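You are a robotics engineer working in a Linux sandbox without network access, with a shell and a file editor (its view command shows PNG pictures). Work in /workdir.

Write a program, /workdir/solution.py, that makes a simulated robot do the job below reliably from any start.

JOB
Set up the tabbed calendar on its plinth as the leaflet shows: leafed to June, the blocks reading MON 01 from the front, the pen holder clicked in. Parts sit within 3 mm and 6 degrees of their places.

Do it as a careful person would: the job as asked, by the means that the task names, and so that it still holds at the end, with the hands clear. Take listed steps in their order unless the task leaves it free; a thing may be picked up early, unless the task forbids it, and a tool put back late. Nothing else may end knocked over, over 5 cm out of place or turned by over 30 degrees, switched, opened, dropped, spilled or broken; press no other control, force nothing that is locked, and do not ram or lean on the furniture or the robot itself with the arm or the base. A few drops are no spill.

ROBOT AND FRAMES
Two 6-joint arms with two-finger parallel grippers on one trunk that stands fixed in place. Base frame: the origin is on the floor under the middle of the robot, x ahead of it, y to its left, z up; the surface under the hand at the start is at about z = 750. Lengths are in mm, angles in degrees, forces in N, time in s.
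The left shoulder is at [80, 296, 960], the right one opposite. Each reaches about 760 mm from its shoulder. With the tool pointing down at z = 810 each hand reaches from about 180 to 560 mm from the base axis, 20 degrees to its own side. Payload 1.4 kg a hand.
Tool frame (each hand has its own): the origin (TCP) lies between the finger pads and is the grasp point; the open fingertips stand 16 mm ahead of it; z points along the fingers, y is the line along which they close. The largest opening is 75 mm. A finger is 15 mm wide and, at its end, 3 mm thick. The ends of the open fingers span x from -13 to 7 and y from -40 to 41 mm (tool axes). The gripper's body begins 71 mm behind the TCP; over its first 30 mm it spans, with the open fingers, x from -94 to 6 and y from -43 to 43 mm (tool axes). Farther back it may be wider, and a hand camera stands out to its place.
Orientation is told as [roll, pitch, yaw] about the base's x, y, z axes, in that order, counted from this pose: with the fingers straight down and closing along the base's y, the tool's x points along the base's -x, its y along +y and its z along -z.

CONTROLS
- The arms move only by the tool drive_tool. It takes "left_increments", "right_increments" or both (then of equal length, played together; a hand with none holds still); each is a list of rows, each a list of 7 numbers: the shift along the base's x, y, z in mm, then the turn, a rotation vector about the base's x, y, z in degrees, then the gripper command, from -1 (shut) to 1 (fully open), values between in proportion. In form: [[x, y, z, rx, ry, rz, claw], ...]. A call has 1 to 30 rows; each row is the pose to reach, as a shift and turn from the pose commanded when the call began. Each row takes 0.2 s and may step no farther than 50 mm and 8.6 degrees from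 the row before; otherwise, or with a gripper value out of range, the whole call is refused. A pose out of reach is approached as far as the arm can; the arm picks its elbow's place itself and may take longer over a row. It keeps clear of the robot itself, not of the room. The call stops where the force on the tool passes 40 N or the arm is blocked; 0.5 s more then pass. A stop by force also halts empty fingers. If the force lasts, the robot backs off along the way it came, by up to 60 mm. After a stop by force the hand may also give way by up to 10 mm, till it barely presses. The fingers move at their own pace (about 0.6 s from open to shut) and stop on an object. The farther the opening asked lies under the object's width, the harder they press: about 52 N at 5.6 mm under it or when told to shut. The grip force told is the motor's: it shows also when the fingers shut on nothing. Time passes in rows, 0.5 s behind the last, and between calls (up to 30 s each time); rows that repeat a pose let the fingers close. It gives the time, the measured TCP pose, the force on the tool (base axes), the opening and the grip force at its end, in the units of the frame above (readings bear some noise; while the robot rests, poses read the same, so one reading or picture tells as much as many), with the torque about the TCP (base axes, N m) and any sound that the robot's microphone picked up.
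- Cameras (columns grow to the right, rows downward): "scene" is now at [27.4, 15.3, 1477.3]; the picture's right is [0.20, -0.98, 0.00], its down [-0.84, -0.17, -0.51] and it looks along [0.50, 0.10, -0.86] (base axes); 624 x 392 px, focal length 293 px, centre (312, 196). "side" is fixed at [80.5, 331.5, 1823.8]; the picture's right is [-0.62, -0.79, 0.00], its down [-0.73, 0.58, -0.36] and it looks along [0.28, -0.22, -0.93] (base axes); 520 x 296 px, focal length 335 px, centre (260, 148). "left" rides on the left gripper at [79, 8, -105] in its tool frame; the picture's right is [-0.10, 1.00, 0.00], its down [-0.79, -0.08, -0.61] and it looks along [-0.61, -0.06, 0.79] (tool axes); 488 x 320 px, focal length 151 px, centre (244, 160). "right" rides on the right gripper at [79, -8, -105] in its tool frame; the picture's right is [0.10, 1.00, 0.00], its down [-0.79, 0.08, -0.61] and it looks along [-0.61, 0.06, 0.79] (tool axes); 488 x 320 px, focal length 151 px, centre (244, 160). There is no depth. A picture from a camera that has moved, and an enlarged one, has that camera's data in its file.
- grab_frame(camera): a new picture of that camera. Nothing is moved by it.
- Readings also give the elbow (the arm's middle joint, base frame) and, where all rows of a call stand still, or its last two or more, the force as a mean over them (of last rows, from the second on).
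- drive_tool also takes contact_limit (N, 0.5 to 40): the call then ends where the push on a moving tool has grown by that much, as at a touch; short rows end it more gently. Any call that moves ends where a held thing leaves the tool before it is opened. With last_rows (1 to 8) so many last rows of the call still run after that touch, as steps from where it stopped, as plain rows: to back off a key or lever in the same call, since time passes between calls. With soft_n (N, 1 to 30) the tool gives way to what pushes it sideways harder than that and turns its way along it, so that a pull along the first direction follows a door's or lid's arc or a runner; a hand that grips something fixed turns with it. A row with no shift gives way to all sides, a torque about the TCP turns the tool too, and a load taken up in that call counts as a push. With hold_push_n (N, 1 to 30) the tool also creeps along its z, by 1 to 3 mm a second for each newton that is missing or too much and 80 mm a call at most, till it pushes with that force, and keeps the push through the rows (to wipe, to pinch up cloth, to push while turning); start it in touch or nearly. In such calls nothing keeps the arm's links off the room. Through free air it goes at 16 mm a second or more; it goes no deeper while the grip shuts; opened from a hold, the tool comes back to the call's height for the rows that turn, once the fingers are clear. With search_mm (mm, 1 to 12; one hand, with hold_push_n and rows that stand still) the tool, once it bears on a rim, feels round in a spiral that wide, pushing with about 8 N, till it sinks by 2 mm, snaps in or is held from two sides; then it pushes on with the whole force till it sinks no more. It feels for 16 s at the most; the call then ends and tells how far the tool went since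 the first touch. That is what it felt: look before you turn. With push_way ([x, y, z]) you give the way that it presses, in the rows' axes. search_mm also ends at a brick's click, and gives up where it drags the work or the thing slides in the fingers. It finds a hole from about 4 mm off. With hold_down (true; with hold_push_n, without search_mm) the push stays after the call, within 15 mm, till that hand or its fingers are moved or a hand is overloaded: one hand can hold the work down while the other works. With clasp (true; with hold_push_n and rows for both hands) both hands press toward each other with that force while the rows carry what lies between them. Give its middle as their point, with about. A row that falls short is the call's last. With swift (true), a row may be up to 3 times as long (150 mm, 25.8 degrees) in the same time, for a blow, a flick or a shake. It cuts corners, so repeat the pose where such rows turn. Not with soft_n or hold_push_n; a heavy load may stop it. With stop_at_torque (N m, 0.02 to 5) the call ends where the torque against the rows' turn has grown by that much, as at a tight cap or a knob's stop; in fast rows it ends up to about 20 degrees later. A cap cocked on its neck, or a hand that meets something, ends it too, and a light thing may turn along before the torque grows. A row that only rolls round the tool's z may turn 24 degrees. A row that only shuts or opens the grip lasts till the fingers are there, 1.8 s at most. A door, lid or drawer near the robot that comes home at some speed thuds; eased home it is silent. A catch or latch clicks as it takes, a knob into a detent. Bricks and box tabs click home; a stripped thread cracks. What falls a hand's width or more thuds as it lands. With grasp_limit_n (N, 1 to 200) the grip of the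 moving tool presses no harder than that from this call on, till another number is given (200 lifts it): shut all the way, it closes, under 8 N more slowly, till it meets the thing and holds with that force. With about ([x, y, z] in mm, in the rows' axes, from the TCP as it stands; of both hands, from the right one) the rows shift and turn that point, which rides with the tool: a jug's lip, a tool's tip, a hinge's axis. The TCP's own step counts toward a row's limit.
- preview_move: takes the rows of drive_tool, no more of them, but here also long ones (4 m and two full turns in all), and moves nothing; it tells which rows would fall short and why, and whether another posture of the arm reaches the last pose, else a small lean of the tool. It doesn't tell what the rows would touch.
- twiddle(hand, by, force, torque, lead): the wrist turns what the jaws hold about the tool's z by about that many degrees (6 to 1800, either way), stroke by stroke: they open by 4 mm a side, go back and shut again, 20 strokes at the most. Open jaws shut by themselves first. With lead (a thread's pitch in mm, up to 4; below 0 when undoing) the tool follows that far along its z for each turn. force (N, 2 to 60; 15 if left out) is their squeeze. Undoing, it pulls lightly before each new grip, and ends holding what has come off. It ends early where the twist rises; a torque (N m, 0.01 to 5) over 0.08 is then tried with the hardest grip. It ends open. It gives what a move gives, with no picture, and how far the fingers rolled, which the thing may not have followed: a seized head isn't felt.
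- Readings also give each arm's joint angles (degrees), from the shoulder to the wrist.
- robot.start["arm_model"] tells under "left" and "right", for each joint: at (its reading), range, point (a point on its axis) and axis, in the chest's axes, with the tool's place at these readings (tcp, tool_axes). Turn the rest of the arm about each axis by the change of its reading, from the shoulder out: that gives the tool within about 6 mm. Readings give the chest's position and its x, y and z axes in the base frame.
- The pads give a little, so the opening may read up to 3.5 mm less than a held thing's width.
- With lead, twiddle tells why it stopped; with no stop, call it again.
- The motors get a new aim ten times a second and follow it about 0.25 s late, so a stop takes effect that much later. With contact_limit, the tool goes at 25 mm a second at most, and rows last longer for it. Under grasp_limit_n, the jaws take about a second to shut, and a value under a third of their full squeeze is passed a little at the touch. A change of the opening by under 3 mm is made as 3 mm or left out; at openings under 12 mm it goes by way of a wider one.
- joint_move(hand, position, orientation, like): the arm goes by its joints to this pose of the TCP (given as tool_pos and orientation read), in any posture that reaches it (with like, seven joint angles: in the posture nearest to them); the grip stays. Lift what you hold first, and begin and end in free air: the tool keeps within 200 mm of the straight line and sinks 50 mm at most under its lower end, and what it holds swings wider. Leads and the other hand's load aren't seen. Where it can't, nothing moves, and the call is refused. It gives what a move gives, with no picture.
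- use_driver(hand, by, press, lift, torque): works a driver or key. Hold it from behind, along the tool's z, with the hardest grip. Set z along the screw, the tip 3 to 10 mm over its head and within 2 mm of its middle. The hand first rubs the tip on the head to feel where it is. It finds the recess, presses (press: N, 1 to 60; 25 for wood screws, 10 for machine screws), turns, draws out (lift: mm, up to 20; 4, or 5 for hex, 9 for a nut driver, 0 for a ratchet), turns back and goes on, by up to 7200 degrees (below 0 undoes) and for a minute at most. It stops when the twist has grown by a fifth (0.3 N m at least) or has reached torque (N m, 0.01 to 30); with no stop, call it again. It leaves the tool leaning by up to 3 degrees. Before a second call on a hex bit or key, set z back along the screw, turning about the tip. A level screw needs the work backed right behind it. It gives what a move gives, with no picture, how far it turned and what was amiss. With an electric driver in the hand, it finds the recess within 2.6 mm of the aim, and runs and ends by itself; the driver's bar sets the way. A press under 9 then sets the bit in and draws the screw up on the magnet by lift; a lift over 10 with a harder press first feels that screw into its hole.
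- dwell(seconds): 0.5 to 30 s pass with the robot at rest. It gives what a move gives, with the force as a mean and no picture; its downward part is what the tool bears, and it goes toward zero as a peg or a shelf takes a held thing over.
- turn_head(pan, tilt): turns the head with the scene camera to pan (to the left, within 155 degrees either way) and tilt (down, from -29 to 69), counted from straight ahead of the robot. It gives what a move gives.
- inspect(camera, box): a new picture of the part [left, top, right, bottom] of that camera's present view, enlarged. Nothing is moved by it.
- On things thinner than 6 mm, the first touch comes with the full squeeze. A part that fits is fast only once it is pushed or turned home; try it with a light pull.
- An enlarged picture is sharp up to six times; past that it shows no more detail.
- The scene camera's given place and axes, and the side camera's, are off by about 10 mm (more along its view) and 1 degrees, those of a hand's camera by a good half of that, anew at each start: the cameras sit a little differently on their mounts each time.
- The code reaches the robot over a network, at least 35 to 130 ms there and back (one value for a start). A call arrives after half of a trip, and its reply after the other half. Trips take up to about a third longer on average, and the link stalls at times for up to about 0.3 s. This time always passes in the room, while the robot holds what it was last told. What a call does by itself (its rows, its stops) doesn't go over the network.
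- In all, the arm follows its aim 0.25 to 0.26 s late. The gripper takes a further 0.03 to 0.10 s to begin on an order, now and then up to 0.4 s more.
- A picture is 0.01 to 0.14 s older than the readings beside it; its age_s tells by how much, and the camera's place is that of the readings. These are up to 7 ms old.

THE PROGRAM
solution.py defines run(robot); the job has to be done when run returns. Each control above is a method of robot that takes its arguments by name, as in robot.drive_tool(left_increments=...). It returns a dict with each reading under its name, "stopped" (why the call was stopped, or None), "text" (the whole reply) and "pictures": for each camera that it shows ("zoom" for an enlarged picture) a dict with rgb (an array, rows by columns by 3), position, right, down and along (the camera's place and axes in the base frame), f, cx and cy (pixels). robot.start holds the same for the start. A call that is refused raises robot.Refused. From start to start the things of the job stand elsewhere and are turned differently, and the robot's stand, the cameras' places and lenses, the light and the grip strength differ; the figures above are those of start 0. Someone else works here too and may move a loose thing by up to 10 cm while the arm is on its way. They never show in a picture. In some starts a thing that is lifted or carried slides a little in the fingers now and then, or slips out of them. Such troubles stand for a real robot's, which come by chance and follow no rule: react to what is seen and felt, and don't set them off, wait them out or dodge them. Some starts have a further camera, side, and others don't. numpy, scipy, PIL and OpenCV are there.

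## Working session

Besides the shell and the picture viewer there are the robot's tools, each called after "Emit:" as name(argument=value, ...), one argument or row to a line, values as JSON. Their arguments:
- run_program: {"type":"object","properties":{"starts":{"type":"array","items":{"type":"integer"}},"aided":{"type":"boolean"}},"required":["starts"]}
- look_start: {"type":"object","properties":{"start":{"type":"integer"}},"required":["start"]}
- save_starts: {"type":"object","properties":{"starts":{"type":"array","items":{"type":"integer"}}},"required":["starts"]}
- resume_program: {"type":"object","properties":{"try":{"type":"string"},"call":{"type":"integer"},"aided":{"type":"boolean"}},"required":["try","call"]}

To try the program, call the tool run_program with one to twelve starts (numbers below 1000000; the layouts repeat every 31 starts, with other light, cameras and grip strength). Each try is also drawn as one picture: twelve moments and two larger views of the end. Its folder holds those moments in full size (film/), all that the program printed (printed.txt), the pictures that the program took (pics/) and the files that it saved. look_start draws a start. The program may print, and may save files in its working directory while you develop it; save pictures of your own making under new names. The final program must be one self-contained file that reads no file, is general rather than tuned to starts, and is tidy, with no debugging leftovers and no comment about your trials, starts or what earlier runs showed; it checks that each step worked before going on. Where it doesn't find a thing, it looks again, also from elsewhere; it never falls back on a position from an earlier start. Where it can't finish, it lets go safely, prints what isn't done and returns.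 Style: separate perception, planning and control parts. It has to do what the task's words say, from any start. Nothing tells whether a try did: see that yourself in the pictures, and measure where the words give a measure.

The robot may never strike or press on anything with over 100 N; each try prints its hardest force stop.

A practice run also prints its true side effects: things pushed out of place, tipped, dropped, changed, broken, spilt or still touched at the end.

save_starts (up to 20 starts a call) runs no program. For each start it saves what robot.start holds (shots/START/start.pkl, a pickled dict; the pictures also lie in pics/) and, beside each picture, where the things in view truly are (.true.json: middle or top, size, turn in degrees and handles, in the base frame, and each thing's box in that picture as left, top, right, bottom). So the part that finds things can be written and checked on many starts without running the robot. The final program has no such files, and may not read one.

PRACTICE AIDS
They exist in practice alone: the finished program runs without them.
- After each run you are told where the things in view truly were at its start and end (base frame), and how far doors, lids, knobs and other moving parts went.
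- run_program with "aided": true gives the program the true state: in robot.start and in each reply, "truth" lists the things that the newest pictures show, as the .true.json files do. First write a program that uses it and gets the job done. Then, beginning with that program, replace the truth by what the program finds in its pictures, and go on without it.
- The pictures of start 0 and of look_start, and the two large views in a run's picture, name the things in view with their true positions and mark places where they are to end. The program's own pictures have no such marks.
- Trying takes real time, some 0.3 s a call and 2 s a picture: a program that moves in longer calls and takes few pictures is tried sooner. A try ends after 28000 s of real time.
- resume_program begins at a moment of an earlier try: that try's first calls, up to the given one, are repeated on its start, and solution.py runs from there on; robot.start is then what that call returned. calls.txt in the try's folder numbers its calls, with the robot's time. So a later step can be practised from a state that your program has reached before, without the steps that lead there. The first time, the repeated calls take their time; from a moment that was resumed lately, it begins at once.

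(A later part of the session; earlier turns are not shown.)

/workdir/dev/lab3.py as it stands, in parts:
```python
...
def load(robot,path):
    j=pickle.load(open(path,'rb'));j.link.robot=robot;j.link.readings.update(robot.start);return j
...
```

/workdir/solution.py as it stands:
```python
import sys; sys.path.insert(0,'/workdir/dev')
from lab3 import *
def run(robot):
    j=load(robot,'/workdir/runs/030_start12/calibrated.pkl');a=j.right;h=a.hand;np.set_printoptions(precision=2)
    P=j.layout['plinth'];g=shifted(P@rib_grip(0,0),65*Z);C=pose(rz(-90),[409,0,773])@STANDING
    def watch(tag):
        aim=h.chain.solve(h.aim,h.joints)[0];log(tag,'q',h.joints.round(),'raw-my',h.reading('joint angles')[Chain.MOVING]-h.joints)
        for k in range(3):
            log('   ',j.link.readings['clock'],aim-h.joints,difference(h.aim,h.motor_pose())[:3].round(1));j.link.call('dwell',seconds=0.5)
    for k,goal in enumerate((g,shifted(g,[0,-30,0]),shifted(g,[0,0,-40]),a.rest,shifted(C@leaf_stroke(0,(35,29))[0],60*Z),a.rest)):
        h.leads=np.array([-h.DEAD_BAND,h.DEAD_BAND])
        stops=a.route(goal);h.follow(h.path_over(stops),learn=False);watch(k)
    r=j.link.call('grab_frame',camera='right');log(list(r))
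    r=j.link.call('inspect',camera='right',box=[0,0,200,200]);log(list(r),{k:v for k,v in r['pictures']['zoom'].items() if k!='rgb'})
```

```bash
cd /workdir && cat src/cell.py src/job.py dev/lab3.py dev/mock.py dev/offroom.py; cat runs/030_start3/solution.py
```

```text
from plans import *
# ======================================================================
# Control: the robot at its desk
# ======================================================================


class Trouble(Exception):
    """A step did not work."""


def need(condition, what):
    if not condition:
        raise Trouble(what)


class Arm(Pilot):
    """A hand with its camera and its planner."""

    def __init__(self, link, name, room):
        hand = Hand(link, name)
        super().__init__(hand, HandCamera(hand), room)
        self.name, self.side = name, 1 if name == "left" else -1
        self.rest = pose(TOOL_DOWN, [250, self.side * 490, 1010])

    def park(self):
        return length(difference(self.rest, self.hand.pose)) < 25 or self.go(self.rest)

    def sight(self, model, guess, least, slack=0.0, hidden=()):
        """The pose of a part near the guessed one, or None if less than the least share of its edges shows.

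        slack (mm) is how far it may have moved; hidden lists bodies that block the view, by their corners.
        """
        corners = transform(guess, model.ends[:, 0])
        doubt = self.hand.doubt_at(place_of(guess)) + slack * np.array([1, 1, 0.3, 0.1, 0.1, 0.4])
        view = self.camera.look(corners, 4 + 2 * doubt[:3].max() * self.camera.scale_at(corners.mean(0)))
        for points in hidden:
            view.hide(points)
        fit = locate(view, model, guess, doubt, least + 0.1)
        return fit.frame if fit.support >= least and fit.count >= 16 else None

    def close_in(self, grip, before, within=1.0):
        """Comes to rest exactly on the pose before a grip, then goes straight on to the grip."""
        hand = self.hand
        need(hand.glide(before, pace=0.6), f"the {self.name} hand was held up")
        hand.settle(before, within=np.multiply(within, FINE), tries=4)
        need(hand.glide(grip, pace=0.3), f"the {self.name} hand was held up")
        hand.settle(grip, within=np.multiply(1.5 * within, FINE), tries=2)

    def holds(self, width, leeway=2.5):
        return abs(self.hand.opening - width) < leeway

    def let_go(self, opening, back=50.0):
        self.hand.open_to(opening)
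        self.load = self.load[:0]
        self.hand.glide(self.hand.pose @ offset(z=-back), pace=0.5)

    def telling_pose(self, target, chance):
        """Of some free poses that show the target, the one that tells most about the joints' offsets."""
        options = []
        for _ in range(60):
            yaw, pitch, roll = chance.uniform([-15, 10, -85], [85, 55, 85]) * [-self.side, -1, 1]
            goal = self.camera.aimed(rz(yaw) @ ry(pitch) @ rz(roll) @ TOOL_DOWN, target, chance.uniform(260, 320))
            if self.merit([goal], spare=14, gap=55) >= 1:
                spread = self.hand.spread_at(self.hand.joints_for(goal), place_of(goal))
                travel = np.abs(self.hand.joints_for(goal) - self.hand.joints).max()
                options.append((np.linalg.slogdet(spread)[1] - travel / 250, goal))
        return max(options, key=lambda option: option[0])[1] if options else None

    def calibrate(self, plinth, hidden=()):
        """Learns the camera's mount and the joints' offsets by looking at the plinth from several sides."""
        chance = np.random.default_rng(1)
        measured, looks = self.camera.measure_mount(), 0
        for _ in range(10):
            goal = self.telling_pose(place_of(plinth), chance)
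            if goal is not None and self.go(goal):
                measured = measured or self.camera.measure_mount()
                seen = self.sight(PLINTH_EDGES, plinth, 0.65, hidden=hidden)
                if measured and seen is not None:
                    self.hand.learn_offsets(seen, plinth)
                    looks += 1
            if looks == 5:
                break
        need(looks >= 3, f"the {self.name} hand could not see the plinth")
from cell import *
# ======================================================================
# The job, step by step
# ======================================================================
RIB_WIDTH, BOARDS_WIDTH, RINGS_WIDTH = 70.6, 4.0, 11.4


class Job:
    def __init__(self, robot):
        self.link, self.layout = Link(robot), Layout()
        self.head = Camera(self.link, "scene")
        self.left, self.right = self.arms = [Arm(self.link, name, self.layout) for name in ("left", "right")]
        self.left.other, self.right.other = self.right, self.left

    def park(self):
        for arm in self.arms:
            arm.park()

    def calendar_corners(self):
        return transform(self.layout["calendar"], box_corners(*CALENDAR_BOX))

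    def calibrate(self):
        for arm in self.arms:
            arm.calibrate(self.layout["plinth"], [self.calendar_corners()])
            arm.park()

    # ---- the plinth ----

    def plan_plinth_turn(self):
        def suits(arm, grip, frames):
            return arm.merit([frame @ grip for frame in frames], FULL_OPENING, ("plinth",), spare=3, gap=5) >= 1

        start = self.layout["plinth"]
        holds = [(arm, grip) for grip in RIB_GRIPS for arm in self.arms if suits(arm, grip, [start, shifted(start, 25 * Z)])]
        for way in plinth_ways(self.layout):
            for arm, grip in holds:
                if suits(arm, grip, way[::-1]):
                    return arm, grip, way
        raise Trouble("there is no room to turn the plinth")

    def turn_plinth(self):
        arm, grip, way = self.plan_plinth_turn()
        hand, plinth = arm.hand, self.layout["plinth"]
        hand.open_to(FULL_OPENING)
        need(arm.go(shifted(plinth @ grip, 65 * Z)), "the plinth is out of reach")
        seen = arm.sight(PLINTH_EDGES, plinth, 0.6, hidden=[self.calendar_corners()])
        need(seen is not None, "the plinth is not where it was")
        arm.close_in(shifted(seen @ grip, 2 * Z), shifted(seen @ grip, 12 * Z))
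        hand.lean(-10 * Z, rows=3)
        for force in (10, 200):
            hand.open_to(0, grasp_limit_n=force)
        need(arm.holds(RIB_WIDTH), "the fingers missed the plinth's grooves")
        way = [frame @ grip for frame in way]
        for goals, pace in ((way[:1], 0.3), (way[1:2], 0.3), (way[2:3], 0.3), (way[3:-2], 0.7), (way[-2:-1], 0.4)):
            hand.glide(*goals, pace=pace)
            hand.settle(goals[-1], within=np.full(6, 2.5), tries=3)
        hand.glide(way[-1], pace=0.1, learn=False)
        hand.lean(-10 * Z, rows=3)
        arm.let_go(FULL_OPENING, 70)
        self.layout.note("plinth", way[-1] @ inverse(grip))

    # ---- step 1: the calendar into the grooves ----

    def lift_calendar(self):
        """Takes the lying calendar by its lower edge. Gives the left hand's pose in the calendar's frame."""
        arm, hand, lying = self.left, self.left.hand, self.layout["calendar"]
        looks = [lying @ pose(rx(20) @ rz(yaw) @ TOOL_DOWN, [-30, -150, 150]) for yaw in (60, 90, 30)]
        need(arm.go(arm.best(looks)), "the calendar is out of reach")
        lying = arm.sight(CALENDAR_EDGES[0], lying, 0.7, slack=10)
        need(lying is not None, "the calendar is not where it was")
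        posture = arm.best(FOOT_POSTURES, lambda each: [lying @ at for at in foot_approach(*each)],
                           opening=FOOT_OPENING, ignore=("calendar", "riser", "desk"), spare=8, gap=14)
        need(posture is not None, "the calendar's lower edge is out of reach")
        ready, before, grip, *lift = foot_approach(*posture)
        hand.open_to(FOOT_OPENING)
        need(arm.go(lying @ ready), "the calendar is out of reach")
        lying = arm.sight(CALENDAR_EDGES[0], lying, 0.45)
        need(lying is not None, "the calendar is not where it was")
        arm.close_in(lying @ grip, lying @ before, within=2)
        hand.open_to(0, grasp_limit_n=200)
        hand.glide(*[lying @ at for at in lift], pace=0.4)
        need(arm.holds(BOARDS_WIDTH), "the left hand missed the calendar")
        self.layout.remove("calendar")
        arm.load = balls_of("calendar", foot_grip(posture[0]))
        return foot_grip(posture[0])

    def take_by_rings(self, calendar, looks):
        """Closes the right hand on the rings. Gives its pose in the calendar's frame."""
        arm, hand = self.right, self.right.hand
        hand.open_to(50)
        for look, slack in zip(looks, (10, 4)):
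            need(arm.go(calendar @ look), "the calendar's rings are out of reach")
            calendar = arm.sight(CALENDAR_EDGES[0], calendar, 0.5, slack)
            need(calendar is not None, "the right hand can't see the calendar")
        hand.glide(*[calendar @ at for at in RING_APPROACH[:-1]], pace=0.6)
        arm.close_in(calendar @ ring_grip(), calendar @ RING_APPROACH[-1])
        grip = inverse(calendar) @ hand.pose
        hand.open_to(0, grasp_limit_n=200)
        need(arm.holds(RINGS_WIDTH), "the right hand missed the calendar's rings")
        return grip

    def hand_over(self, foot):
        """Passes the calendar to the right hand. Once its lower edge is let go, its back board swings out."""
        left, right = self.arms
        offers = (each for each in handover_poses() if right.merit(
            [each @ at for at in (*RING_LOOKS, *RING_APPROACH, ring_grip())], 50, ("other arm",), spare=8) >= 1)
        offer = left.best(offers, lambda each: [each @ foot], spare=8)
        need(offer is not None and left.go(offer @ foot, pace=0.6), "there is no room to pass the calendar over")
        left.hand.settle(offer @ foot, within=np.full(6, 3.0), tries=2)
        need(left.holds(BOARDS_WIDTH), "the calendar slipped from the left hand")
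        grip = self.take_by_rings(left.hand.pose @ inverse(foot), RING_LOOKS)
        left.let_go(40, 70)
        right.load = np.r_[balls_of("calendar", grip), moved_balls(inverse(grip) @ BACK_BOARD, surface_balls(*BACK_BOARD_BOX, 20))]
        left.park()
        return grip

    def watch_calendar(self, calendar):
        """The pose of the upright calendar in the plinth's frame, as the left hand sees the two."""
        arm, plinth = self.left, self.layout["plinth"]
        view = arm.camera.look(np.r_[transform(plinth, PLINTH_CORNERS), transform(calendar, TENT_CORNERS)], 14)
        front = locate(view, CALENDAR_EDGES[0], calendar, (8, 8, 8, 2, 2, 2), 0.6)
        view.hide(transform(front.frame, TENT_CORNERS))
        base = locate(view, PLINTH_EDGES, plinth, arm.hand.doubt_at(place_of(plinth)))
        need(front.support > 0.5 and base.support > 0.55, "the left hand can't see the calendar over the plinth")
        return inverse(base.frame) @ front.frame

    def set_in_grooves(self, grip):
        left, right = self.arms
        hand, plinth = right.hand, self.layout["plinth"]
        need(right.go(shifted(plinth @ STANDING @ grip, 45 * Z), pace=0.5), "there is no way to the plinth")
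        left.hand.open_to(0)
        eyes = transform(plinth, [[-240, -170, 190], [-260, -150, 220], [-200, -200, 220]])
        need(left.go(left.viewpoint(transform(plinth, [-30, 10, 45]), eyes)), "the left hand can't get a view")
        for height in (25, 12, 12, 12, 12):
            goal = shifted(plinth @ STANDING @ grip, height * Z)
            hand.glide(goal, pace=0.3)
            hand.settle(goal, transform(inverse(grip), [0, FOOT, -40]), (1, 1, 1.5, 0.8, 0.5, 0.5))
            need(right.holds(RINGS_WIDTH), "the calendar slipped from the right hand")
            seen = self.watch_calendar(hand.pose @ inverse(grip))
            grip = inverse(plinth @ seen) @ hand.pose
            if seating_error(shifted(seen, -12 * Z)) < 1.5:
                break
        for height in (5, 0, -3):
            hand.glide(shifted(plinth @ STANDING @ grip, height * Z), pace=0.1, learn=False)
        right.let_go(34)
        self.layout.note_standing(plinth @ STANDING)
        seen = self.watch_calendar(plinth @ STANDING)
        self.layout.note_standing(plinth @ seen)
        need(seating_error(seen) < 2.2, "the calendar does not stand in its grooves")

    def stand_calendar(self):
        self.set_in_grooves(self.hand_over(self.lift_calendar()))

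    # ---- step 2: leafing ----

    def turn_leaf(self, month):
        """Lifts one leaf by its tab and lets it fall behind; the right hand takes the tabs on the right."""
        arm = self.left if month % 2 else self.right
        hand, calendar = arm.hand, self.layout["calendar"]
        posture = arm.best(LEAF_POSTURES, lambda each: [calendar @ at for at in leaf_stroke(month, each)],
                           opening=0, ignore=("calendar",), spare=8, gap=9)
        need(posture is not None, "a tab is out of reach")
        ready, beside, behind, *over, away = leaf_stroke(month, posture)
        hand.open_to(0)
        need(arm.go(calendar @ ready), "there is no way to a tab")
        calendar = arm.sight(CALENDAR_EDGES[month], calendar, 0.45)
        need(calendar is not None, f"the {arm.name} hand can't see the tabs")
        arm.close_in(calendar @ behind, calendar @ beside, within=1.5)
        hand.glide(*[calendar @ at for at in over])
        hand.glide(calendar @ away)
import sys; sys.path.insert(0,'/workdir/src'); sys.path.insert(0,'/workdir/dev')
import pickle,os,time,traceback
import job as _job,cell as _cell,eyes as _eyes,vision as _vision,arms as _arms
from job import *
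np.set_printoptions(precision=1,suppress=True,linewidth=200)
LOG=open('log.txt','a') if '/runs/' in os.getcwd() else sys.stdout
def log(*a,**k): print(*a,file=LOG,flush=True,**k)
def truth(link,name,k=0):
    t=[t for t in link.readings.get('truth',[]) if t['name']==name]
    return t[k] if len(t)>k else None
def tr(link,*names):
    for t in link.readings.get('truth',[]):
        if any(n in t['name'] for n in names): log('   T',t['name'],t['centre'],t.get('yaw',''),t.get('tilt',''),t.get('now',''))
def draw(view,pairs,scale=1.5):
    im=cv2.resize(view.rgb.astype(np.uint8)[:,:,::-1],None,fx=scale,fy=scale,interpolation=cv2.INTER_CUBIC)
    for model,T in pairs:
        _,px,_,_=edge_pieces(view,model,T)
        for a,b in px: cv2.line(im,tuple(((a*scale-.5)*16).astype(int)),tuple(((b*scale-.5)*16).astype(int)),(0,255,0),1,cv2.LINE_AA,4)
    return im
_n=[0]
def snap(view,*pairs,tag='',**more):
    _n[0]+=1;cv2.imwrite(f'dbg_{_n[0]:03d}_{tag}.png',draw(view,pairs))
    pickle.dump(dict(rgb=view.rgb.astype(np.uint8),f=view.focal,cx=view.centre[0],cy=view.centre[1],camera=view.camera,free=view.free,**more),open(f'view_{_n[0]:03d}.pkl','wb'))
def load_view(path):
    d=pickle.load(open(path,'rb'));v=View(d,d['camera']);v.free=d['free'];return v,d
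_locate=_vision.locate
def traced(view,model,guess,doubt,*a,**k):
    fit=_locate(view,model,guess,doubt,*a,**k);f=sys._getframe(1);who=f.f_code.co_name
    if who=='sight': who=f.f_back.f_code.co_name
    snap(view,(model,fit.frame),tag=who,guess=guess,frame=fit.frame,doubt=doubt)
    log(f' [{_n[0]}]',who,round(fit.support,2),fit.count,difference(fit.frame,guess),'sp',fit.spread[:3]);return fit
if '/runs/' in os.getcwd():
    for m in list(sys.modules.values()):
        if getattr(m,'locate',None) is _locate: m.locate=traced
    _send=Hand.send
    def send(s,aims,**o):
        r=_send(s,aims,**o)
        if s.halted: log('  HALT',s.name,s.halted,s.link.readings.get(s.halted,''),s.joints)
        return r
    Hand.send=send
def fill(lay,ts):
    cubes=['white','red'];F=lambda t,dz=0:pose(rz(t['yaw']),np.array(t['centre'])+[0,0,dz])
    for t in ts:
        n=t['name']
        if n=='calendar plinth': lay.note('plinth',F(t,9))
        if n=='tabbed calendar': C=F(t)@offset(0,81.5,1);lay.note('calendar',C);lay.note('riser',C)
        if n=='date cube' and cubes: lay.note(cubes.pop(0),F(t))
        if n=='weekday block': lay.note('weekday',F(t))
        if n=='pen holder': lay.note('holder',F(t,-28));lay.note('rack',F(t,-52)@offset(28))
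        if n=='desk pen': lay.note('pen',F(t,-67))
    lay.note_pad(lay['rack']@offset(-300,-100,0))
def aided_survey(j):
    for a in j.arms: a.hand.swing(a.rest)
    snap(j.head.look(),tag='survey',truth=j.link.readings['truth']);fill(j.layout,j.link.readings['truth']);P=j.layout['plinth']
    v=j.head.look(transform(P,PLINTH_CORNERS),20);f=locate(v,PLINTH_EDGES,P,(20,20,20,1.5,1.5,2));j.head.pose=P@inverse(f.frame)@j.head.pose
    for x in (-280,0,290): snap(j.head.look(transform(j.layout['pad'],box_corners([x-190,-215,0],[x+190,215,40])),0),tag='tile',truth=j.link.readings['truth'])
    for k in('calendar','holder','weekday','white','red'):
        if k in j.layout.poses: snap(j.head.look(transform(j.layout[k],box_corners(*SHAPES[k][0])),25),tag=k,truth=j.link.readings['truth'])
def save(j,name):
    r=j.link.robot;j.link.robot=None;j.link.readings.pop('pictures',None);pickle.dump(j,open(name+'.pkl','wb'));j.link.robot=r
    log('saved',name,'clock',j.link.readings['clock'],'call',r._n-1)
def load(robot,path):
    j=pickle.load(open(path,'rb'));j.link.robot=robot;j.link.readings.update(robot.start);return j
def peek(j,*names):
    j.head.look(transform(j.layout['plinth'],box_corners([-200,-130,-20],[220,130,220])));tr(j.link,*names)
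if '/runs/' in os.getcwd():
    TRACE=open('trace.txt','a');_call=Link.call
    def call(s,control,**a):
        r=_call(s,control,**a)
        if control not in('inspect','grab_frame'):
            h='left' if 'left_increments' in a else 'right';R=s.readings;f=sys._getframe(1);names=[]
            while f and len(names)<6:
                if f.f_code.co_name not in('send','follow','run','<module>'): names.append(f.f_code.co_name)
                if f.f_code.co_name=='run': break
                f=f.f_back
            print(s.robot._n-1,R['clock'],h[0],len(a.get(h+'_increments',[])),'/'.join(names[:3][::-1]),R[h+'_tool_pos'],R[h+'_orientation'],'w',R[h+'_gripper_width'],R[h+'_grip_force'],'F',R[h+'_force'],r.get('stopped') or '',*[f'{k}:{r[k]}' for k in r if any(w in k for w in('sound','search','heard','felt'))],file=TRACE,flush=True)
        return r
    Link.call=call
    _settle=Hand.settle
    def settle(s,goal,point=None,*a,**k):
        r=_settle(s,goal,point,*a,**k);c=offset(*(FINGERTIP if point is None else point));print('   settled',r,difference(goal@c,s.pose@c),file=TRACE,flush=True);return r
    Hand.settle=settle
def autopsy(j,e):
    print('TROUBLE',e);log(*[l for l in traceback.format_exc().split('\n') if 'File' in l or 'rror' in l or 'Trouble' in l],sep='\n')
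    for a in j.arms: snap(a.camera.look(),tag='end_'+a.name);log(a.name,a.hand.opening)
    save(j,'failed')
if '/runs/' in os.getcwd():
    JL=open('joints.txt','a');_send2=Hand.send
    def send2(s,aims,**o):
        q0=s.joints;r=_send2(s,aims,**o);q=s.joints;a=s.chain.solve(s.aim,q)[0];b=s.chain.solve(aims[-2],q)[0] if len(aims)>1 else q0
        print(s.link.robot._n-1,int(s.name=='left'),len(aims),int(r),round(s.opening,1),*np.r_[q0,q,a,b,s.leads.ravel()].round(3),file=JL,flush=True);return r
    Hand.send=send2
"""./py dev/mock.py START... : dry run of solution.py on a kinematic robot; every fit returns its guess."""
import sys,os,pickle,runpy,json,time
os.makedirs('/tmp/runs/mock',exist_ok=True);os.chdir('/tmp/runs/mock')
for f in os.listdir('.'): os.remove(f)
sys.path[:0]=['/workdir/src','/workdir/dev']
import vision
vision.locate=lambda view,model,guess,*a,**k: vision.Fit(guess,1.0,100,vision.np.zeros(6))
from lab3 import *
import lab3
from offroom import truths
lab3.snap=lambda *a,**k:None
Arm.holds=lambda *a,**k:True
class Mock:
    class Refused(Exception): pass
    def __init__(s,n):
        s.start=pickle.load(open(f'/workdir/shots/{n}/start.pkl','rb'));s.start['truth']=truths(n);s._n=1;s.n=n
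        s.link=Link(s);s.h={k:Hand(s.link,k) for k in('left','right')};s.q={k:h.joints for k,h in s.h.items()};s.aim={k:h.aim for k,h in s.h.items()};s.r=s.link.readings
    def reply(s,**k):
        s._n+=1;return dict(s.r,stopped=None,**k)
    def grab_frame(s,camera): return s.reply()
    def inspect(s,camera,box): return s.reply(pictures={'zoom':s.start['pictures'][camera]})
    def turn_head(s,pan,tilt): return s.reply()
    def dwell(s,seconds): return s.reply()
    def drive_tool(s,**a):
        for k,h in s.h.items():
            rows=a.get(k+'_increments')
            if rows:
                json.dumps(a);R=np.array(rows);D=np.diff(np.r_[np.zeros((1,7)),R],axis=0)
                assert len(R)<=30 and np.linalg.norm(D[:,:3],axis=1).max()<=50 and abs(R[:,6]).max()<=1
                for row in R:
                    g=nudged(s.aim[k],row);q,_=h.chain.solve(g,s.q[k]);s.q[k]=np.clip(s.q[k],q-h.DEAD_BAND,q+h.DEAD_BAND)
                s.aim[k]=g;T=h.chain.forward(s.q[k]);s.r[k+'_tool_pos']=T[:3,3];s.r[k+'_orientation']=Rotation.from_matrix(T[:3,:3]@TOOL_DOWN).as_euler('xyz',degrees=True)
                s.r[k+'_joint angles']=np.insert(s.q[k],2,0);s.r[k+'_gripper_width']=(R[-1,6]+1)*37.5;s.r['clock']=round(s.r['clock']+.2*len(R)+.6,1)
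        return s.reply()
lab3.MOCK=True
for n in sys.argv[1:]:
    t=time.time();m=Mock(int(n));runpy.run_path('/workdir/solution.py')['run'](m);print('mock',n,'clock',m.r['clock'],'calls',m._n,f'cpu {time.time()-t:.0f}')
import sys; sys.path.insert(0,'/workdir/src')
import pickle,os,json
from cell import *
np.set_printoptions(precision=1,suppress=True,linewidth=200)
class FakeRobot:
    def __init__(s,n): s.start=pickle.load(open(f'/workdir/shots/{n}/start.pkl','rb'))
def truths(n):
    out=[]
    for c in ('scene','side','left','right'):
        f=f'/workdir/shots/{n}/pics/000_{c}.true.json'
        if os.path.exists(f):
            for t in json.load(open(f))['things']:
                if not any(o['name']==t['name'] and o['centre']==t['centre'] for o in out): out.append(t)
    return out
def fill(lay,ts):
    cubes=['white','red'];F=lambda t,dz=0:pose(rz(t['yaw']),np.array(t['centre'])+[0,0,dz])
    for t in ts:
        n=t['name']
        if n=='calendar plinth': lay.note('plinth',F(t,9))
        if n=='tabbed calendar': C=F(t)@offset(0,81.5,1);lay.note('calendar',C);lay.note('riser',C)
        if n=='date cube' and cubes: lay.note(cubes.pop(0),F(t))
        if n=='weekday block': lay.note('weekday',F(t))
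        if n=='pen holder': lay.note('holder',F(t,-28));lay.note('rack',F(t,-52)@offset(28))
        if n=='desk pen': lay.note('pen',F(t,-67))
    lay.note_pad(lay['rack']@offset(-300,-100,0))
_lk=Link(FakeRobot(0))
def world(n):
    lay=Layout();fill(lay,truths(n));L,R=Arm(_lk,'left',lay),Arm(_lk,'right',lay);L.other,R.other=R,L
    for a in(L,R): put(a,a.rest)
    return lay,L,R
def put(a,T):
    h=a.hand;j=h.joints_for(T);r=h.link.readings;r[a.name+'_tool_pos']=T[:3,3];r[a.name+'_orientation']=Rotation.from_matrix(T[:3,:3]@TOOL_DOWN).as_euler('xyz',degrees=True);r[a.name+'_joint angles']=np.insert(j,2,0)
def why(a,poses,opening=None,ignore=()):
    out=[];j=None
    for T in poses:
        j=a.hand.joints_for(T,j)
        if j is None: out.append('unreach');continue
        g=a.gaps(j,opening,ignore);k=min(g,key=g.get);c=a.hand.chain
        out.append(f"{k}:{g[k]:.0f}/J{np.minimum(j-c.low,c.high-j).argmin()+1}:{c.room(j):.0f}")
    return ' '.join(out)
import sys; sys.path.insert(0,'/workdir/dev')
from lab3 import *
def run(robot):
    j=Job(robot)
    try:
        aided_survey(j);j.calibrate();save(j,'calibrated')
        while abs(wrap(yaw_of(j.layout['plinth'])+90))>8:
            j.turn_plinth();j.park();peek(j,'plinth');log(place_of(j.layout['plinth']),yaw_of(j.layout['plinth']));t=truth(j.link,'calendar plinth');j.layout.note('plinth',pose(rz(t['yaw']),np.array(t['centre'])+[0,0,9]));save(j,'turned')
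        j.stand_calendar();peek(j,'tabbed cal');save(j,'stood')
        for m in range(5):
            j.turn_leaf(m);peek(j,'tabbed cal')
        j.park();save(j,'leafed');snap(j.head.look(transform(j.layout['calendar'],TENT_CORNERS),10),tag='leafed')
    except Trouble as e: autopsy(j,e)
```

```bash
cd /workdir; cat py dbg show; ls runs; ls shots/0 shots/0/pics
```

```text
#!/bin/bash
rm -f /tmp/a.png
PYTHONPATH=$PYTHONPATH:/workdir/dev:/workdir/src exec python3 "$@"
#!/bin/bash
# dbg RUNDIR cols scale patterns...
r=$(ls -d /workdir/runs/$1*|head -1); c=$2; s=$3; shift 3; rm -f /tmp/a.png; f=""
if [ $# -eq 0 ]; then f=$(ls $r/dbg_*.png); else for n in "$@"; do f="$f $(ls $r/$n*.png)"; done; fi
echo $f | sed "s#$r/##g"; python3 /workdir/mont.py /tmp/a.png $c $s $f
#!/bin/bash
# show RUN cols scale [pic numbers...]
r=$(ls -d /workdir/runs/$(printf %03d $1)_*); c=$2; s=$3; shift 3; rm -f /tmp/a.png
if [ $# -eq 0 ]; then f=$(ls $r/pics/*.png | grep -v /000_); else f=""; for n in "$@"; do f="$f $(ls $r/pics/$(printf %03d $n)_*.png)"; done; fi
echo $f | sed "s#$r/pics/##g"; python3 /workdir/mont.py /tmp/a.png $c $s $f
002_start0
003_start0
004_start0
005_start0
006_start0
007_start0
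008_start0
009_start0
009_start15
009_start4
010_start1
010_start6
011_start1
011_start6
012_start1
013_start1
014_start1
015_start1
016_start1
016_start7
017_start1
018_start1
019_start1
020_start1
021_start1
022_start1
023_start12
023_start2
024_start12
025_start12
025_start15
026_start0
027_start12
027_start3
028_start12
029_start12
029_start3
030_start12
030_start3
031_start12
shots/0:
pics
start.pkl

shots/0/pics:
000_left.json
000_left.png
000_left.true.json
000_right.json
000_right.png
000_right.true.json
000_scene.json
000_scene.png
000_scene.true.json
000_side.json
000_side.png
000_side.true.json
```

View /workdir/start0/pics/000_scene.png

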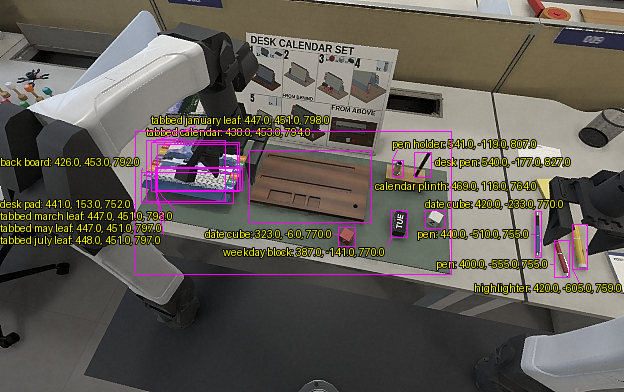

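```bash
cd /workdir && ls runs/030_start3 runs/030_start3/film | head -120; cat runs/030_start3/log.txt; python3 -c "
import json
for t in json.load(open('shots/0/pics/000_scene.true.json'))['things']: print(t)"
```

```text
runs/030_start3:
calibrated.pkl
calls.txt
dbg_001_survey.png
dbg_002_aided_survey.png
dbg_003_tile.png
dbg_004_tile.png
dbg_005_tile.png
dbg_006_calendar.png
dbg_007_holder.png
dbg_008_weekday.png
dbg_009_white.png
dbg_010_red.png
dbg_011_measure_mount.png
dbg_012_calibrate.png
dbg_013_calibrate.png
dbg_014_calibrate.png
dbg_015_calibrate.png
dbg_016_calibrate.png
dbg_017_measure_mount.png
dbg_018_calibrate.png
dbg_019_calibrate.png
dbg_020_calibrate.png
dbg_021_calibrate.png
dbg_022_calibrate.png
dbg_023_calibrate.png
dbg_024_calibrate.png
dbg_025_calibrate.png
dbg_026_lift_calendar.png
dbg_027_lift_calendar.png
dbg_028_take_by_rings.png
dbg_029_take_by_rings.png
dbg_030_watch_calendar.png
dbg_031_watch_calendar.png
dbg_032_watch_calendar.png
dbg_033_watch_calendar.png
dbg_034_watch_calendar.png
dbg_035_watch_calendar.png
dbg_036_watch_calendar.png
dbg_037_watch_calendar.png
dbg_038_watch_calendar.png
dbg_039_watch_calendar.png
dbg_040_watch_calendar.png
dbg_041_watch_calendar.png
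dbg_042_turn_leaf.png
dbg_043_turn_leaf.png
film
film.png
joints.txt
log.txt
pics
printed.txt
solution.py
stood.pkl
trace.txt
view_001.pkl
view_002.pkl
view_003.pkl
view_004.pkl
view_005.pkl
view_006.pkl
view_007.pkl
view_008.pkl
view_009.pkl
view_010.pkl
view_011.pkl
view_012.pkl
view_013.pkl
view_014.pkl
view_015.pkl
view_016.pkl
view_017.pkl
view_018.pkl
view_019.pkl
view_020.pkl
view_021.pkl
view_022.pkl
view_023.pkl
view_024.pkl
view_025.pkl
view_026.pkl
view_027.pkl
view_028.pkl
view_029.pkl
view_030.pkl
view_031.pkl
view_032.pkl
view_033.pkl
view_034.pkl
view_035.pkl
view_036.pkl
view_037.pkl
view_038.pkl
view_039.pkl
view_040.pkl
view_041.pkl
view_042.pkl
view_043.pkl

runs/030_start3/film:
00_0s.png
01_10s.png
02_25s.png
03_48s.png
04_62s.png
05_75s.png
06_87s.png
07_99s.png
08_112s.png
09_133s.png
10_149s.png
11_165s.png
 [2] aided_survey 0.9 240 [-15.6   9.1  -4.8  -0.1   1.1  -0.2] sp [0.3 0.1 0.4]
 [11] measure_mount 1.0 40 [-1.5  2.3  3.  -0.4  0.1 -0.1] sp [0.3 0.9 0.4]
 [12] calibrate 0.92 241 [-6.   1.6 -1.8 -0.5  2.6 -2.5] sp [0.1 0.1 0.2]
 [13] calibrate 0.75 158 [-0.5  0.8  0.4  0.1 -0.1  0.4] sp [0.3 0.1 0.2]
 [14] calibrate 0.81 212 [ 2.1  1.4 -0.2  0.   0.1  0.2] sp [0.1 0.1 0.1]
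 [15] calibrate 0.75 163 [-1.8 -3.   1.8 -0.3 -0.1 -0.4] sp [0.3 0.1 0.1]
 [16] calibrate 0.92 235 [1.7 2.3 0.8 0.1 0.1 0.2] sp [0.1 0.1 0.1]
 [17] measure_mount 1.0 40 [-8.4 -1.7  2.7  0.3  0.4  0.1] sp [0.4 0.8 0.4]
 [18] calibrate 0.98 196 [ 4.4  6.9  5.3  0.4 -1.3 -1.2] sp [0.1 0.1 0.2]
 [19] calibrate 0.64 135 [-0.5  1.5  3.4  0.2 -0.2 -0.1] sp [0.4 0.3 0.3]
 [20] calibrate 0.65 163 [ 1.1 -2.   2.1  0.1 -0.2 -0.5] sp [0.2 0.4 0.2]
 [21] calibrate 0.78 173 [-1.5  1.7  3.5  0.1  0.1  0.1] sp [0.4 0.2 0.3]
 [22] calibrate 0.59 158 [ 2.9 -3.5 -2.1 -0.2 -0.2 -0.4] sp [0.2 0.1 0.1]
 [23] calibrate 0.69 191 [ 2.1 -2.6 -2.8  0.1 -0.1 -0.1] sp [0.1 0.1 0.1]
 [24] calibrate 0.63 146 [-0.8  0.1 -1.1 -0.1  0.1  0.1] sp [0.2 0.1 0.1]
 [25] calibrate 0.65 154 [ 0.9 -2.  -1.3  0.1  0.1 -0.2] sp [0.2 0.1 0.2]
saved calibrated clock 61.9 call 42
 [26] lift_calendar 0.93 107 [-1.2 -3.1 -0.4 -0.1  0.3 -0.6] sp [0.2 0.2 0.3]
 [27] lift_calendar 0.83 98 [-2.8  6.8 -1.4  0.1  1.3  0.7] sp [0.6 0.3 0.3]
 [28] take_by_rings 0.76 93 [-3.7 -7.5 -5.   0.6  0.6 -1.3] sp [0.2 0.3 0.6]
 [29] take_by_rings 0.63 82 [ 3.1 -3.5 -3.5  1.   0.4 -0.3] sp [0.3 0.3 0.2]
 [30] watch_calendar 0.71 87 [-1.9 -3.1 -6.7 -1.  -1.6 -0.7] sp [0.6 0.3 0.2]
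 [31] watch_calendar 0.77 98 [-1.  -3.3  0.5 -0.2 -0.3 -0.2] sp [0.2 0.2 0.3]
 [32] watch_calendar 0.75 93 [-3.  -0.8  1.1 -0.2 -0.  -0. ] sp [0.5 0.3 0.2]
 [33] watch_calendar 0.79 83 [-1.  -3.6  0.  -0.2 -0.  -0.3] sp [0.2 0.3 0.3]
 [34] watch_calendar 0.72 89 [-0.3 -5.1 -0.2 -0.3 -0.4 -0.5] sp [0.6 0.3 0.2]
 [35] watch_calendar 0.78 84 [-1.  -3.6  0.2 -0.2 -0.1 -0.3] sp [0.2 0.3 0.3]
 [36] watch_calendar 0.73 90 [-0.4 -3.6  0.5 -0.3 -0.  -0.3] sp [0.5 0.3 0.2]
 [37] watch_calendar 0.75 82 [-1.  -3.5  0.2 -0.2 -0.1 -0.3] sp [0.2 0.3 0.3]
 [38] watch_calendar 0.75 93 [-0.8 -3.   0.  -0.2  0.1 -0.3] sp [0.5 0.3 0.2]
 [39] watch_calendar 0.79 79 [-1.  -3.6  0.1 -0.2 -0.1 -0.3] sp [0.2 0.3 0.4]
 [40] watch_calendar 0.77 97 [-0.7 -2.7 -0.5 -0.1  0.1 -0.3] sp [0.5 0.3 0.2]
 [41] watch_calendar 0.82 78 [-0.9 -3.6  0.2 -0.2 -0.1 -0.3] sp [0.2 0.3 0.5]
   T tabbed calendar [523.0, 59.0, 855.0] -90.0 76 
saved stood clock 138.4 call 104
 [42] turn_leaf 0.53 55 [ 8.1  2.  -5.2 -0.7  0.9 -0.9] sp [0.6 0.4 0.1]
   T tabbed calendar [560.0, 30.0, 860.0] -76.0 76 
 [43] turn_leaf 0.28 19 [ -3.5 -17.3   4.3  -0.3   0.3   0.4] sp [2.2 1.1 1.1]
{'name': 'calendar plinth', 'centre': [469.0, 116.0, 764.0], 'size': [325.0, 180.0, 18.0], 'yaw': -90.0, 'tilt': 0, 'foot_top_z': [755.0, 773.0], 'box': [249, 150, 371, 222]}
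{'name': 'date cube', 'centre': [420.0, -233.0, 770.0], 'size': [30.0, 30.0, 30.0], 'yaw': 65.0, 'tilt': 0, 'foot_top_z': [755.0, 785.0], 'box': [425, 210, 444, 228]}
{'name': 'tabbed calendar', 'centre': [438.0, 453.0, 794.0], 'size': [218.0, 179.0, 12.0], 'yaw': -90.0, 'tilt': 0, 'foot_top_z': [788.0, 800.0], 'box': [146, 140, 225, 201]}
{'name': 'weekday block', 'centre': [387.0, -141.0, 770.0], 'size': [62.0, 30.0, 30.0], 'yaw': -3.0, 'tilt': 0, 'foot_top_z': [755.0, 785.0], 'box': [391, 210, 407, 237]}
{'name': 'date cube', 'centre': [323.0, -6.0, 770.0], 'size': [30.0, 30.0, 30.0], 'yaw': -24.0, 'tilt': 0, 'foot_top_z': [755.0, 785.0], 'box': [338, 227, 355, 246]}
{'name': 'desk pen', 'centre': [540.0, -177.0, 827.0], 'size': [10.0, 10.0, 134.0], 'yaw': -90.0, 'tilt': 2, 'foot_top_z': [760.0, 894.0], 'box': [414, 152, 431, 177]}
{'name': 'pen holder', 'centre': [541.0, -119.0, 807.0], 'size': [24.0, 24.0, 56.0], 'yaw': -90.0, 'tilt': 0, 'foot_top_z': [779.0, 835.0], 'box': [392, 160, 403, 176]}
{'name': 'pen', 'centre': [440.0, -510.0, 755.0], 'size': [142.0, 12.0, 10.0], 'yaw': -10.0, 'tilt': 0, 'foot_top_z': [750.0, 760.0], 'box': [535, 211, 541, 257]}
{'name': 'pen', 'centre': [400.0, -555.0, 755.0], 'size': [142.0, 12.0, 10.0], 'yaw': 5.0, 'tilt': 0, 'foot_top_z': [750.0, 760.0], 'box': [554, 240, 569, 277]}
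{'name': 'desk pad', 'centre': [441.0, 153.0, 752.0], 'size': [860.0, 320.0, 5.0], 'yaw': -90.0, 'tilt': 0, 'foot_top_z': [750.0, 755.0], 'box': [135, 131, 451, 274]}
{'name': 'back board', 'centre': [426.0, 453.0, 792.0], 'moves': 'turns', 'axis': [0.0, -1.0, 0.0], 'pivot': [511.0, 453.0, 791.0], 'now': -0.0, 'shut_open': [0.0, 28.0], 'box': [141, 172, 233, 203]}
{'name': 'highlighter', 'centre': [420.0, -605.0, 759.0], 'size': [122.0, 17.0, 17.0], 'yaw': -4.0, 'tilt': 0, 'foot_top_z': [750.0, 767.0], 'box': [572, 224, 587, 269]}
{'name': 'tabbed january leaf', 'centre': [447.0, 451.0, 798.0], 'moves': 'turns', 'axis': [0.0, 1.0, 0.0], 'pivot': [519.0, 453.0, 795.0], 'now': -0.0, 'shut_open': [0.0, 329.0], 'box': [151, 142, 239, 191]}
{'name': 'tabbed march leaf', 'centre': [447.0, 451.0, 798.0], 'moves': 'turns', 'axis': [0.0, 1.0, 0.0], 'pivot': [519.0, 453.0, 795.0], 'now': -0.0, 'shut_open': [0.0, 329.0], 'box': [157, 144, 237, 190]}
{'name': 'tabbed may leaf', 'centre': [447.0, 451.0, 797.0], 'moves': 'turns', 'axis': [0.0, 1.0, 0.0], 'pivot': [519.0, 453.0, 795.0], 'now': -0.0, 'shut_open': [0.0, 329.0], 'box': [156, 168, 240, 190]}
{'name': 'tabbed july leaf', 'centre': [448.0, 451.0, 797.0], 'moves': 'turns', 'axis': [0.0, 1.0, 0.0], 'pivot': [519.0, 453.0, 795.0], 'now': -0.0, 'shut_open': [0.0, 329.0], 'box': [155, 167, 242, 190]}
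```

```bash
cd /workdir && ./dbg 030_start3 2 1 dbg_042 dbg_040 dbg_006 dbg_027; ls runs/002_start0/pics runs/003_start0/pics | head -60
```

```text
dbg_042_turn_leaf.png dbg_040_watch_calendar.png dbg_006_calendar.png dbg_027_lift_calendar.png
runs/002_start0/pics:
000_left.json
000_left.png
000_right.json
000_right.png
000_scene.json
000_scene.png
000_side.json
000_side.png
001_zoom.json
001_zoom.png
002_zoom.json
002_zoom.png
003_zoom.json
003_zoom.png
004_zoom.json
004_zoom.png
005_zoom.json
005_zoom.png
006_zoom.json
006_zoom.png
007_zoom.json
007_zoom.png
008_zoom.json
008_zoom.png
009_zoom.json
009_zoom.png
010_zoom.json
010_zoom.png

runs/003_start0/pics:
000_left.json
000_left.png
000_right.json
000_right.png
000_scene.json
000_scene.png
000_side.json
000_side.png
002_left.json
002_left.png
007_left.json
007_left.png
008_zoom.json
008_zoom.png
010_right.json
010_right.png
011_zoom.json
011_zoom.png
014_right.json
014_right.png
015_zoom.json
015_zoom.png
018_right.json
018_right.png
019_scene.json
019_scene.png
```

View /tmp/a.png

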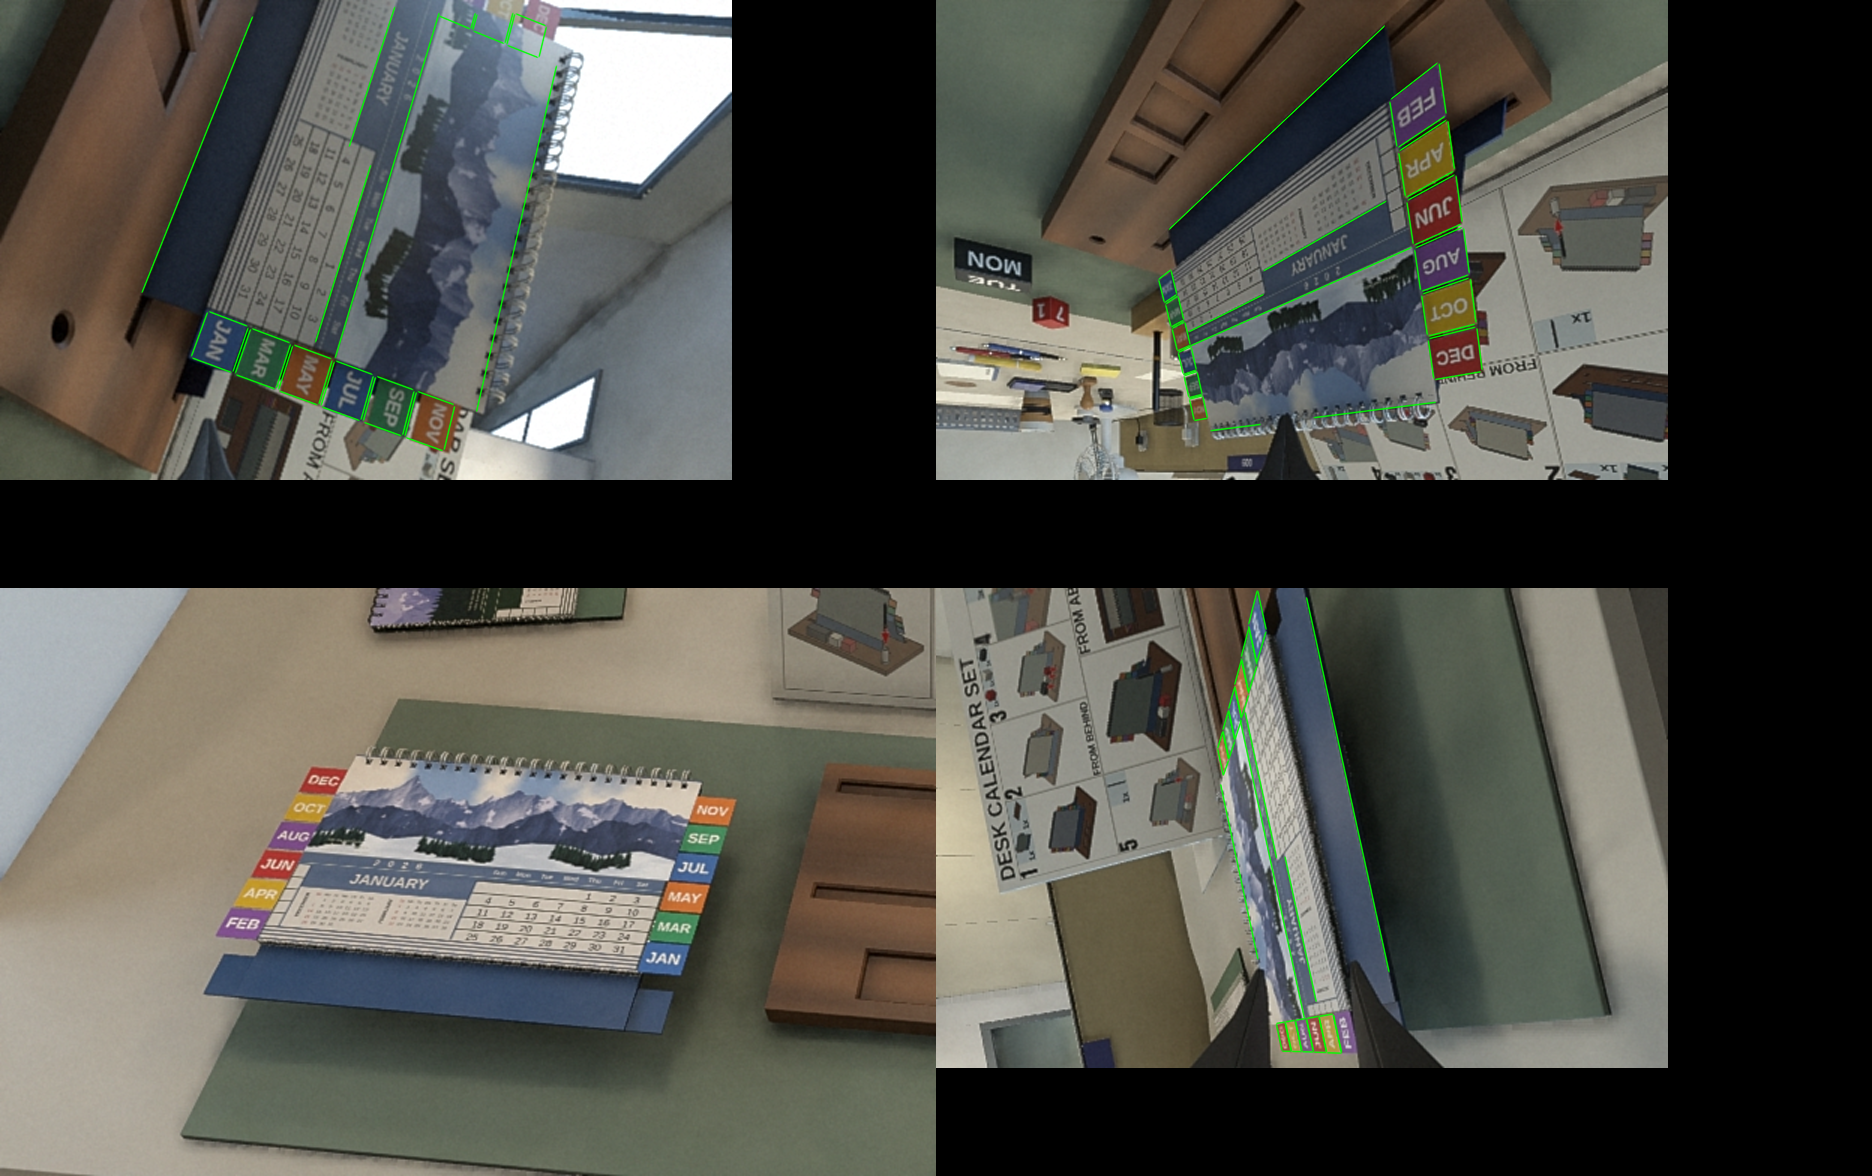

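```bash
cd /workdir && cat runs/031_start12/solution.py; cat runs/031_start12/log.txt | head -80
```

```text
import sys; sys.path.insert(0,'/workdir/dev')
from lab3 import *
def run(robot):
    j=load(robot,'/workdir/runs/030_start12/calibrated.pkl');a=j.right;h=a.hand;np.set_printoptions(precision=2)
    P=j.layout['plinth'];g=shifted(P@rib_grip(0,0),65*Z);C=pose(rz(-90),[409,0,773])@STANDING
    def watch(tag):
        aim=h.chain.solve(h.aim,h.joints)[0];log(tag,'q',h.joints.round(),'raw-my',h.reading('joint angles')[Chain.MOVING]-h.joints)
        for k in range(3):
            log('   ',j.link.readings['clock'],aim-h.joints,difference(h.aim,h.motor_pose())[:3].round(1));j.link.call('dwell',seconds=0.5)
    for k,goal in enumerate((g,shifted(g,[0,-30,0]),shifted(g,[0,0,-40]),a.rest,shifted(C@leaf_stroke(0,(35,29))[0],60*Z),a.rest)):
        h.leads=np.array([-h.DEAD_BAND,h.DEAD_BAND])
        stops=a.route(goal);h.follow(h.path_over(stops),learn=False);watch(k)
    r=j.link.call('grab_frame',camera='right');log(list(r))
    r=j.link.call('inspect',camera='right',box=[0,0,200,200]);log(list(r),{k:v for k,v in r['pictures']['zoom'].items() if k!='rgb'})
0 q [ 52.  68.  29.  82.  90. -27.] raw-my [ 0.05 -0.19  0.32 -0.18  0.09  0.05]
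    66.0 [ 0.58  3.05 -6.64  3.02  0.33  0.55] [-0.3  6.6  2.2]
    67.1 [ 0.42  3.06 -6.85  3.04  0.24  0.39] [1.  6.4 2.9]
    68.2 [ 0.42  3.06 -6.85  3.04  0.24  0.39] [1.  6.4 2.9]
1 q [ 50.  56.  51.  71.  91. -29.] raw-my [-0.04 -0.15  0.36 -0.18 -0.02 -0.04]
    70.2 [-0.18 -0.18 -1.15  0.51  0.08 -0.36] [3.6 1.3 6.1]
    71.3 [-0.1   0.06 -1.74  0.82  0.16 -0.38] [3.9 2.3 6.8]
    72.4 [-0.1   0.06 -1.74  0.82  0.16 -0.38] [3.9 2.3 6.8]
2 q [ 52.  67.  38.  72.  90. -27.] raw-my [-0.01 -0.04  0.1   0.02 -0.   -0.02]
    74.6 [ 0.13  1.39 -2.06  1.2  -0.56  0.28] [-2.2  1.9 -2.9]
    75.7 [ 0.13  1.39 -2.04  1.18 -0.56  0.28] [-2.2  1.9 -3. ]
    76.8 [ 0.13  1.39 -2.04  1.18 -0.56  0.28] [-2.2  1.9 -3. ]
3 q [-40.   4.  92.  81.  90. -39.] raw-my [ 0.02  0.04  0.04 -0.02  0.08  0.01]
    83.3 [-0.2  -0.6   0.74 -0.02 -0.29 -0.28] [-2.5  1.8 -0.5]
    84.3 [-0.25 -0.6   0.7   0.   -0.44 -0.33] [-2.4  1.9 -0.4]
    85.4 [-0.25 -0.6   0.7   0.   -0.44 -0.33] [-2.4  1.9 -0.4]
4 q [ -2.   8. 152. -29.  41.  56.] raw-my [ 0.01 -0.07  0.02  0.19  0.01 -0.07]
    89.9 [ 1.01  0.41  0.15 -1.05 -0.28  1.21] [-2.   6.   0.6]
    91.0 [ 0.99  0.39 -0.01 -0.81 -0.16  1.19] [-1.3  5.7  0.7]
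    92.1 [ 0.99  0.39 -0.01 -0.81 -0.16  1.19] [-1.3  5.7  0.7]
5 q [-39.   4.  93.  81.  90. -39.] raw-my [-0.05  0.06 -0.04 -0.02  0.07 -0.07]
    96.6 [-0.77 -0.18 -0.94  0.28  0.47 -1.16] [-1.9 -5.7  4.9]
    97.7 [-0.77 -0.18 -0.94  0.28  0.47 -1.16] [-1.9 -5.7  4.9]
    98.7 [-0.77 -0.18 -0.94  0.28  0.47 -1.16] [-1.9 -5.7  4.9]
['stopped', 'text', 'taken', 'pictures']
['stopped', 'text', '1.60 times; it has an f, cx and cy of its own', 'pictures'] {'position': array([ 165.2, -492.6, 1117.4]), 'right': array([-0.08,  1.  , -0.03]), 'down': array([0.77, 0.08, 0.63]), 'along': array([ 0.63,  0.03, -0.77]), 'f': 241.0, 'cx': 390.4, 'cy': 256.0, 'age_s': 0.039}
```

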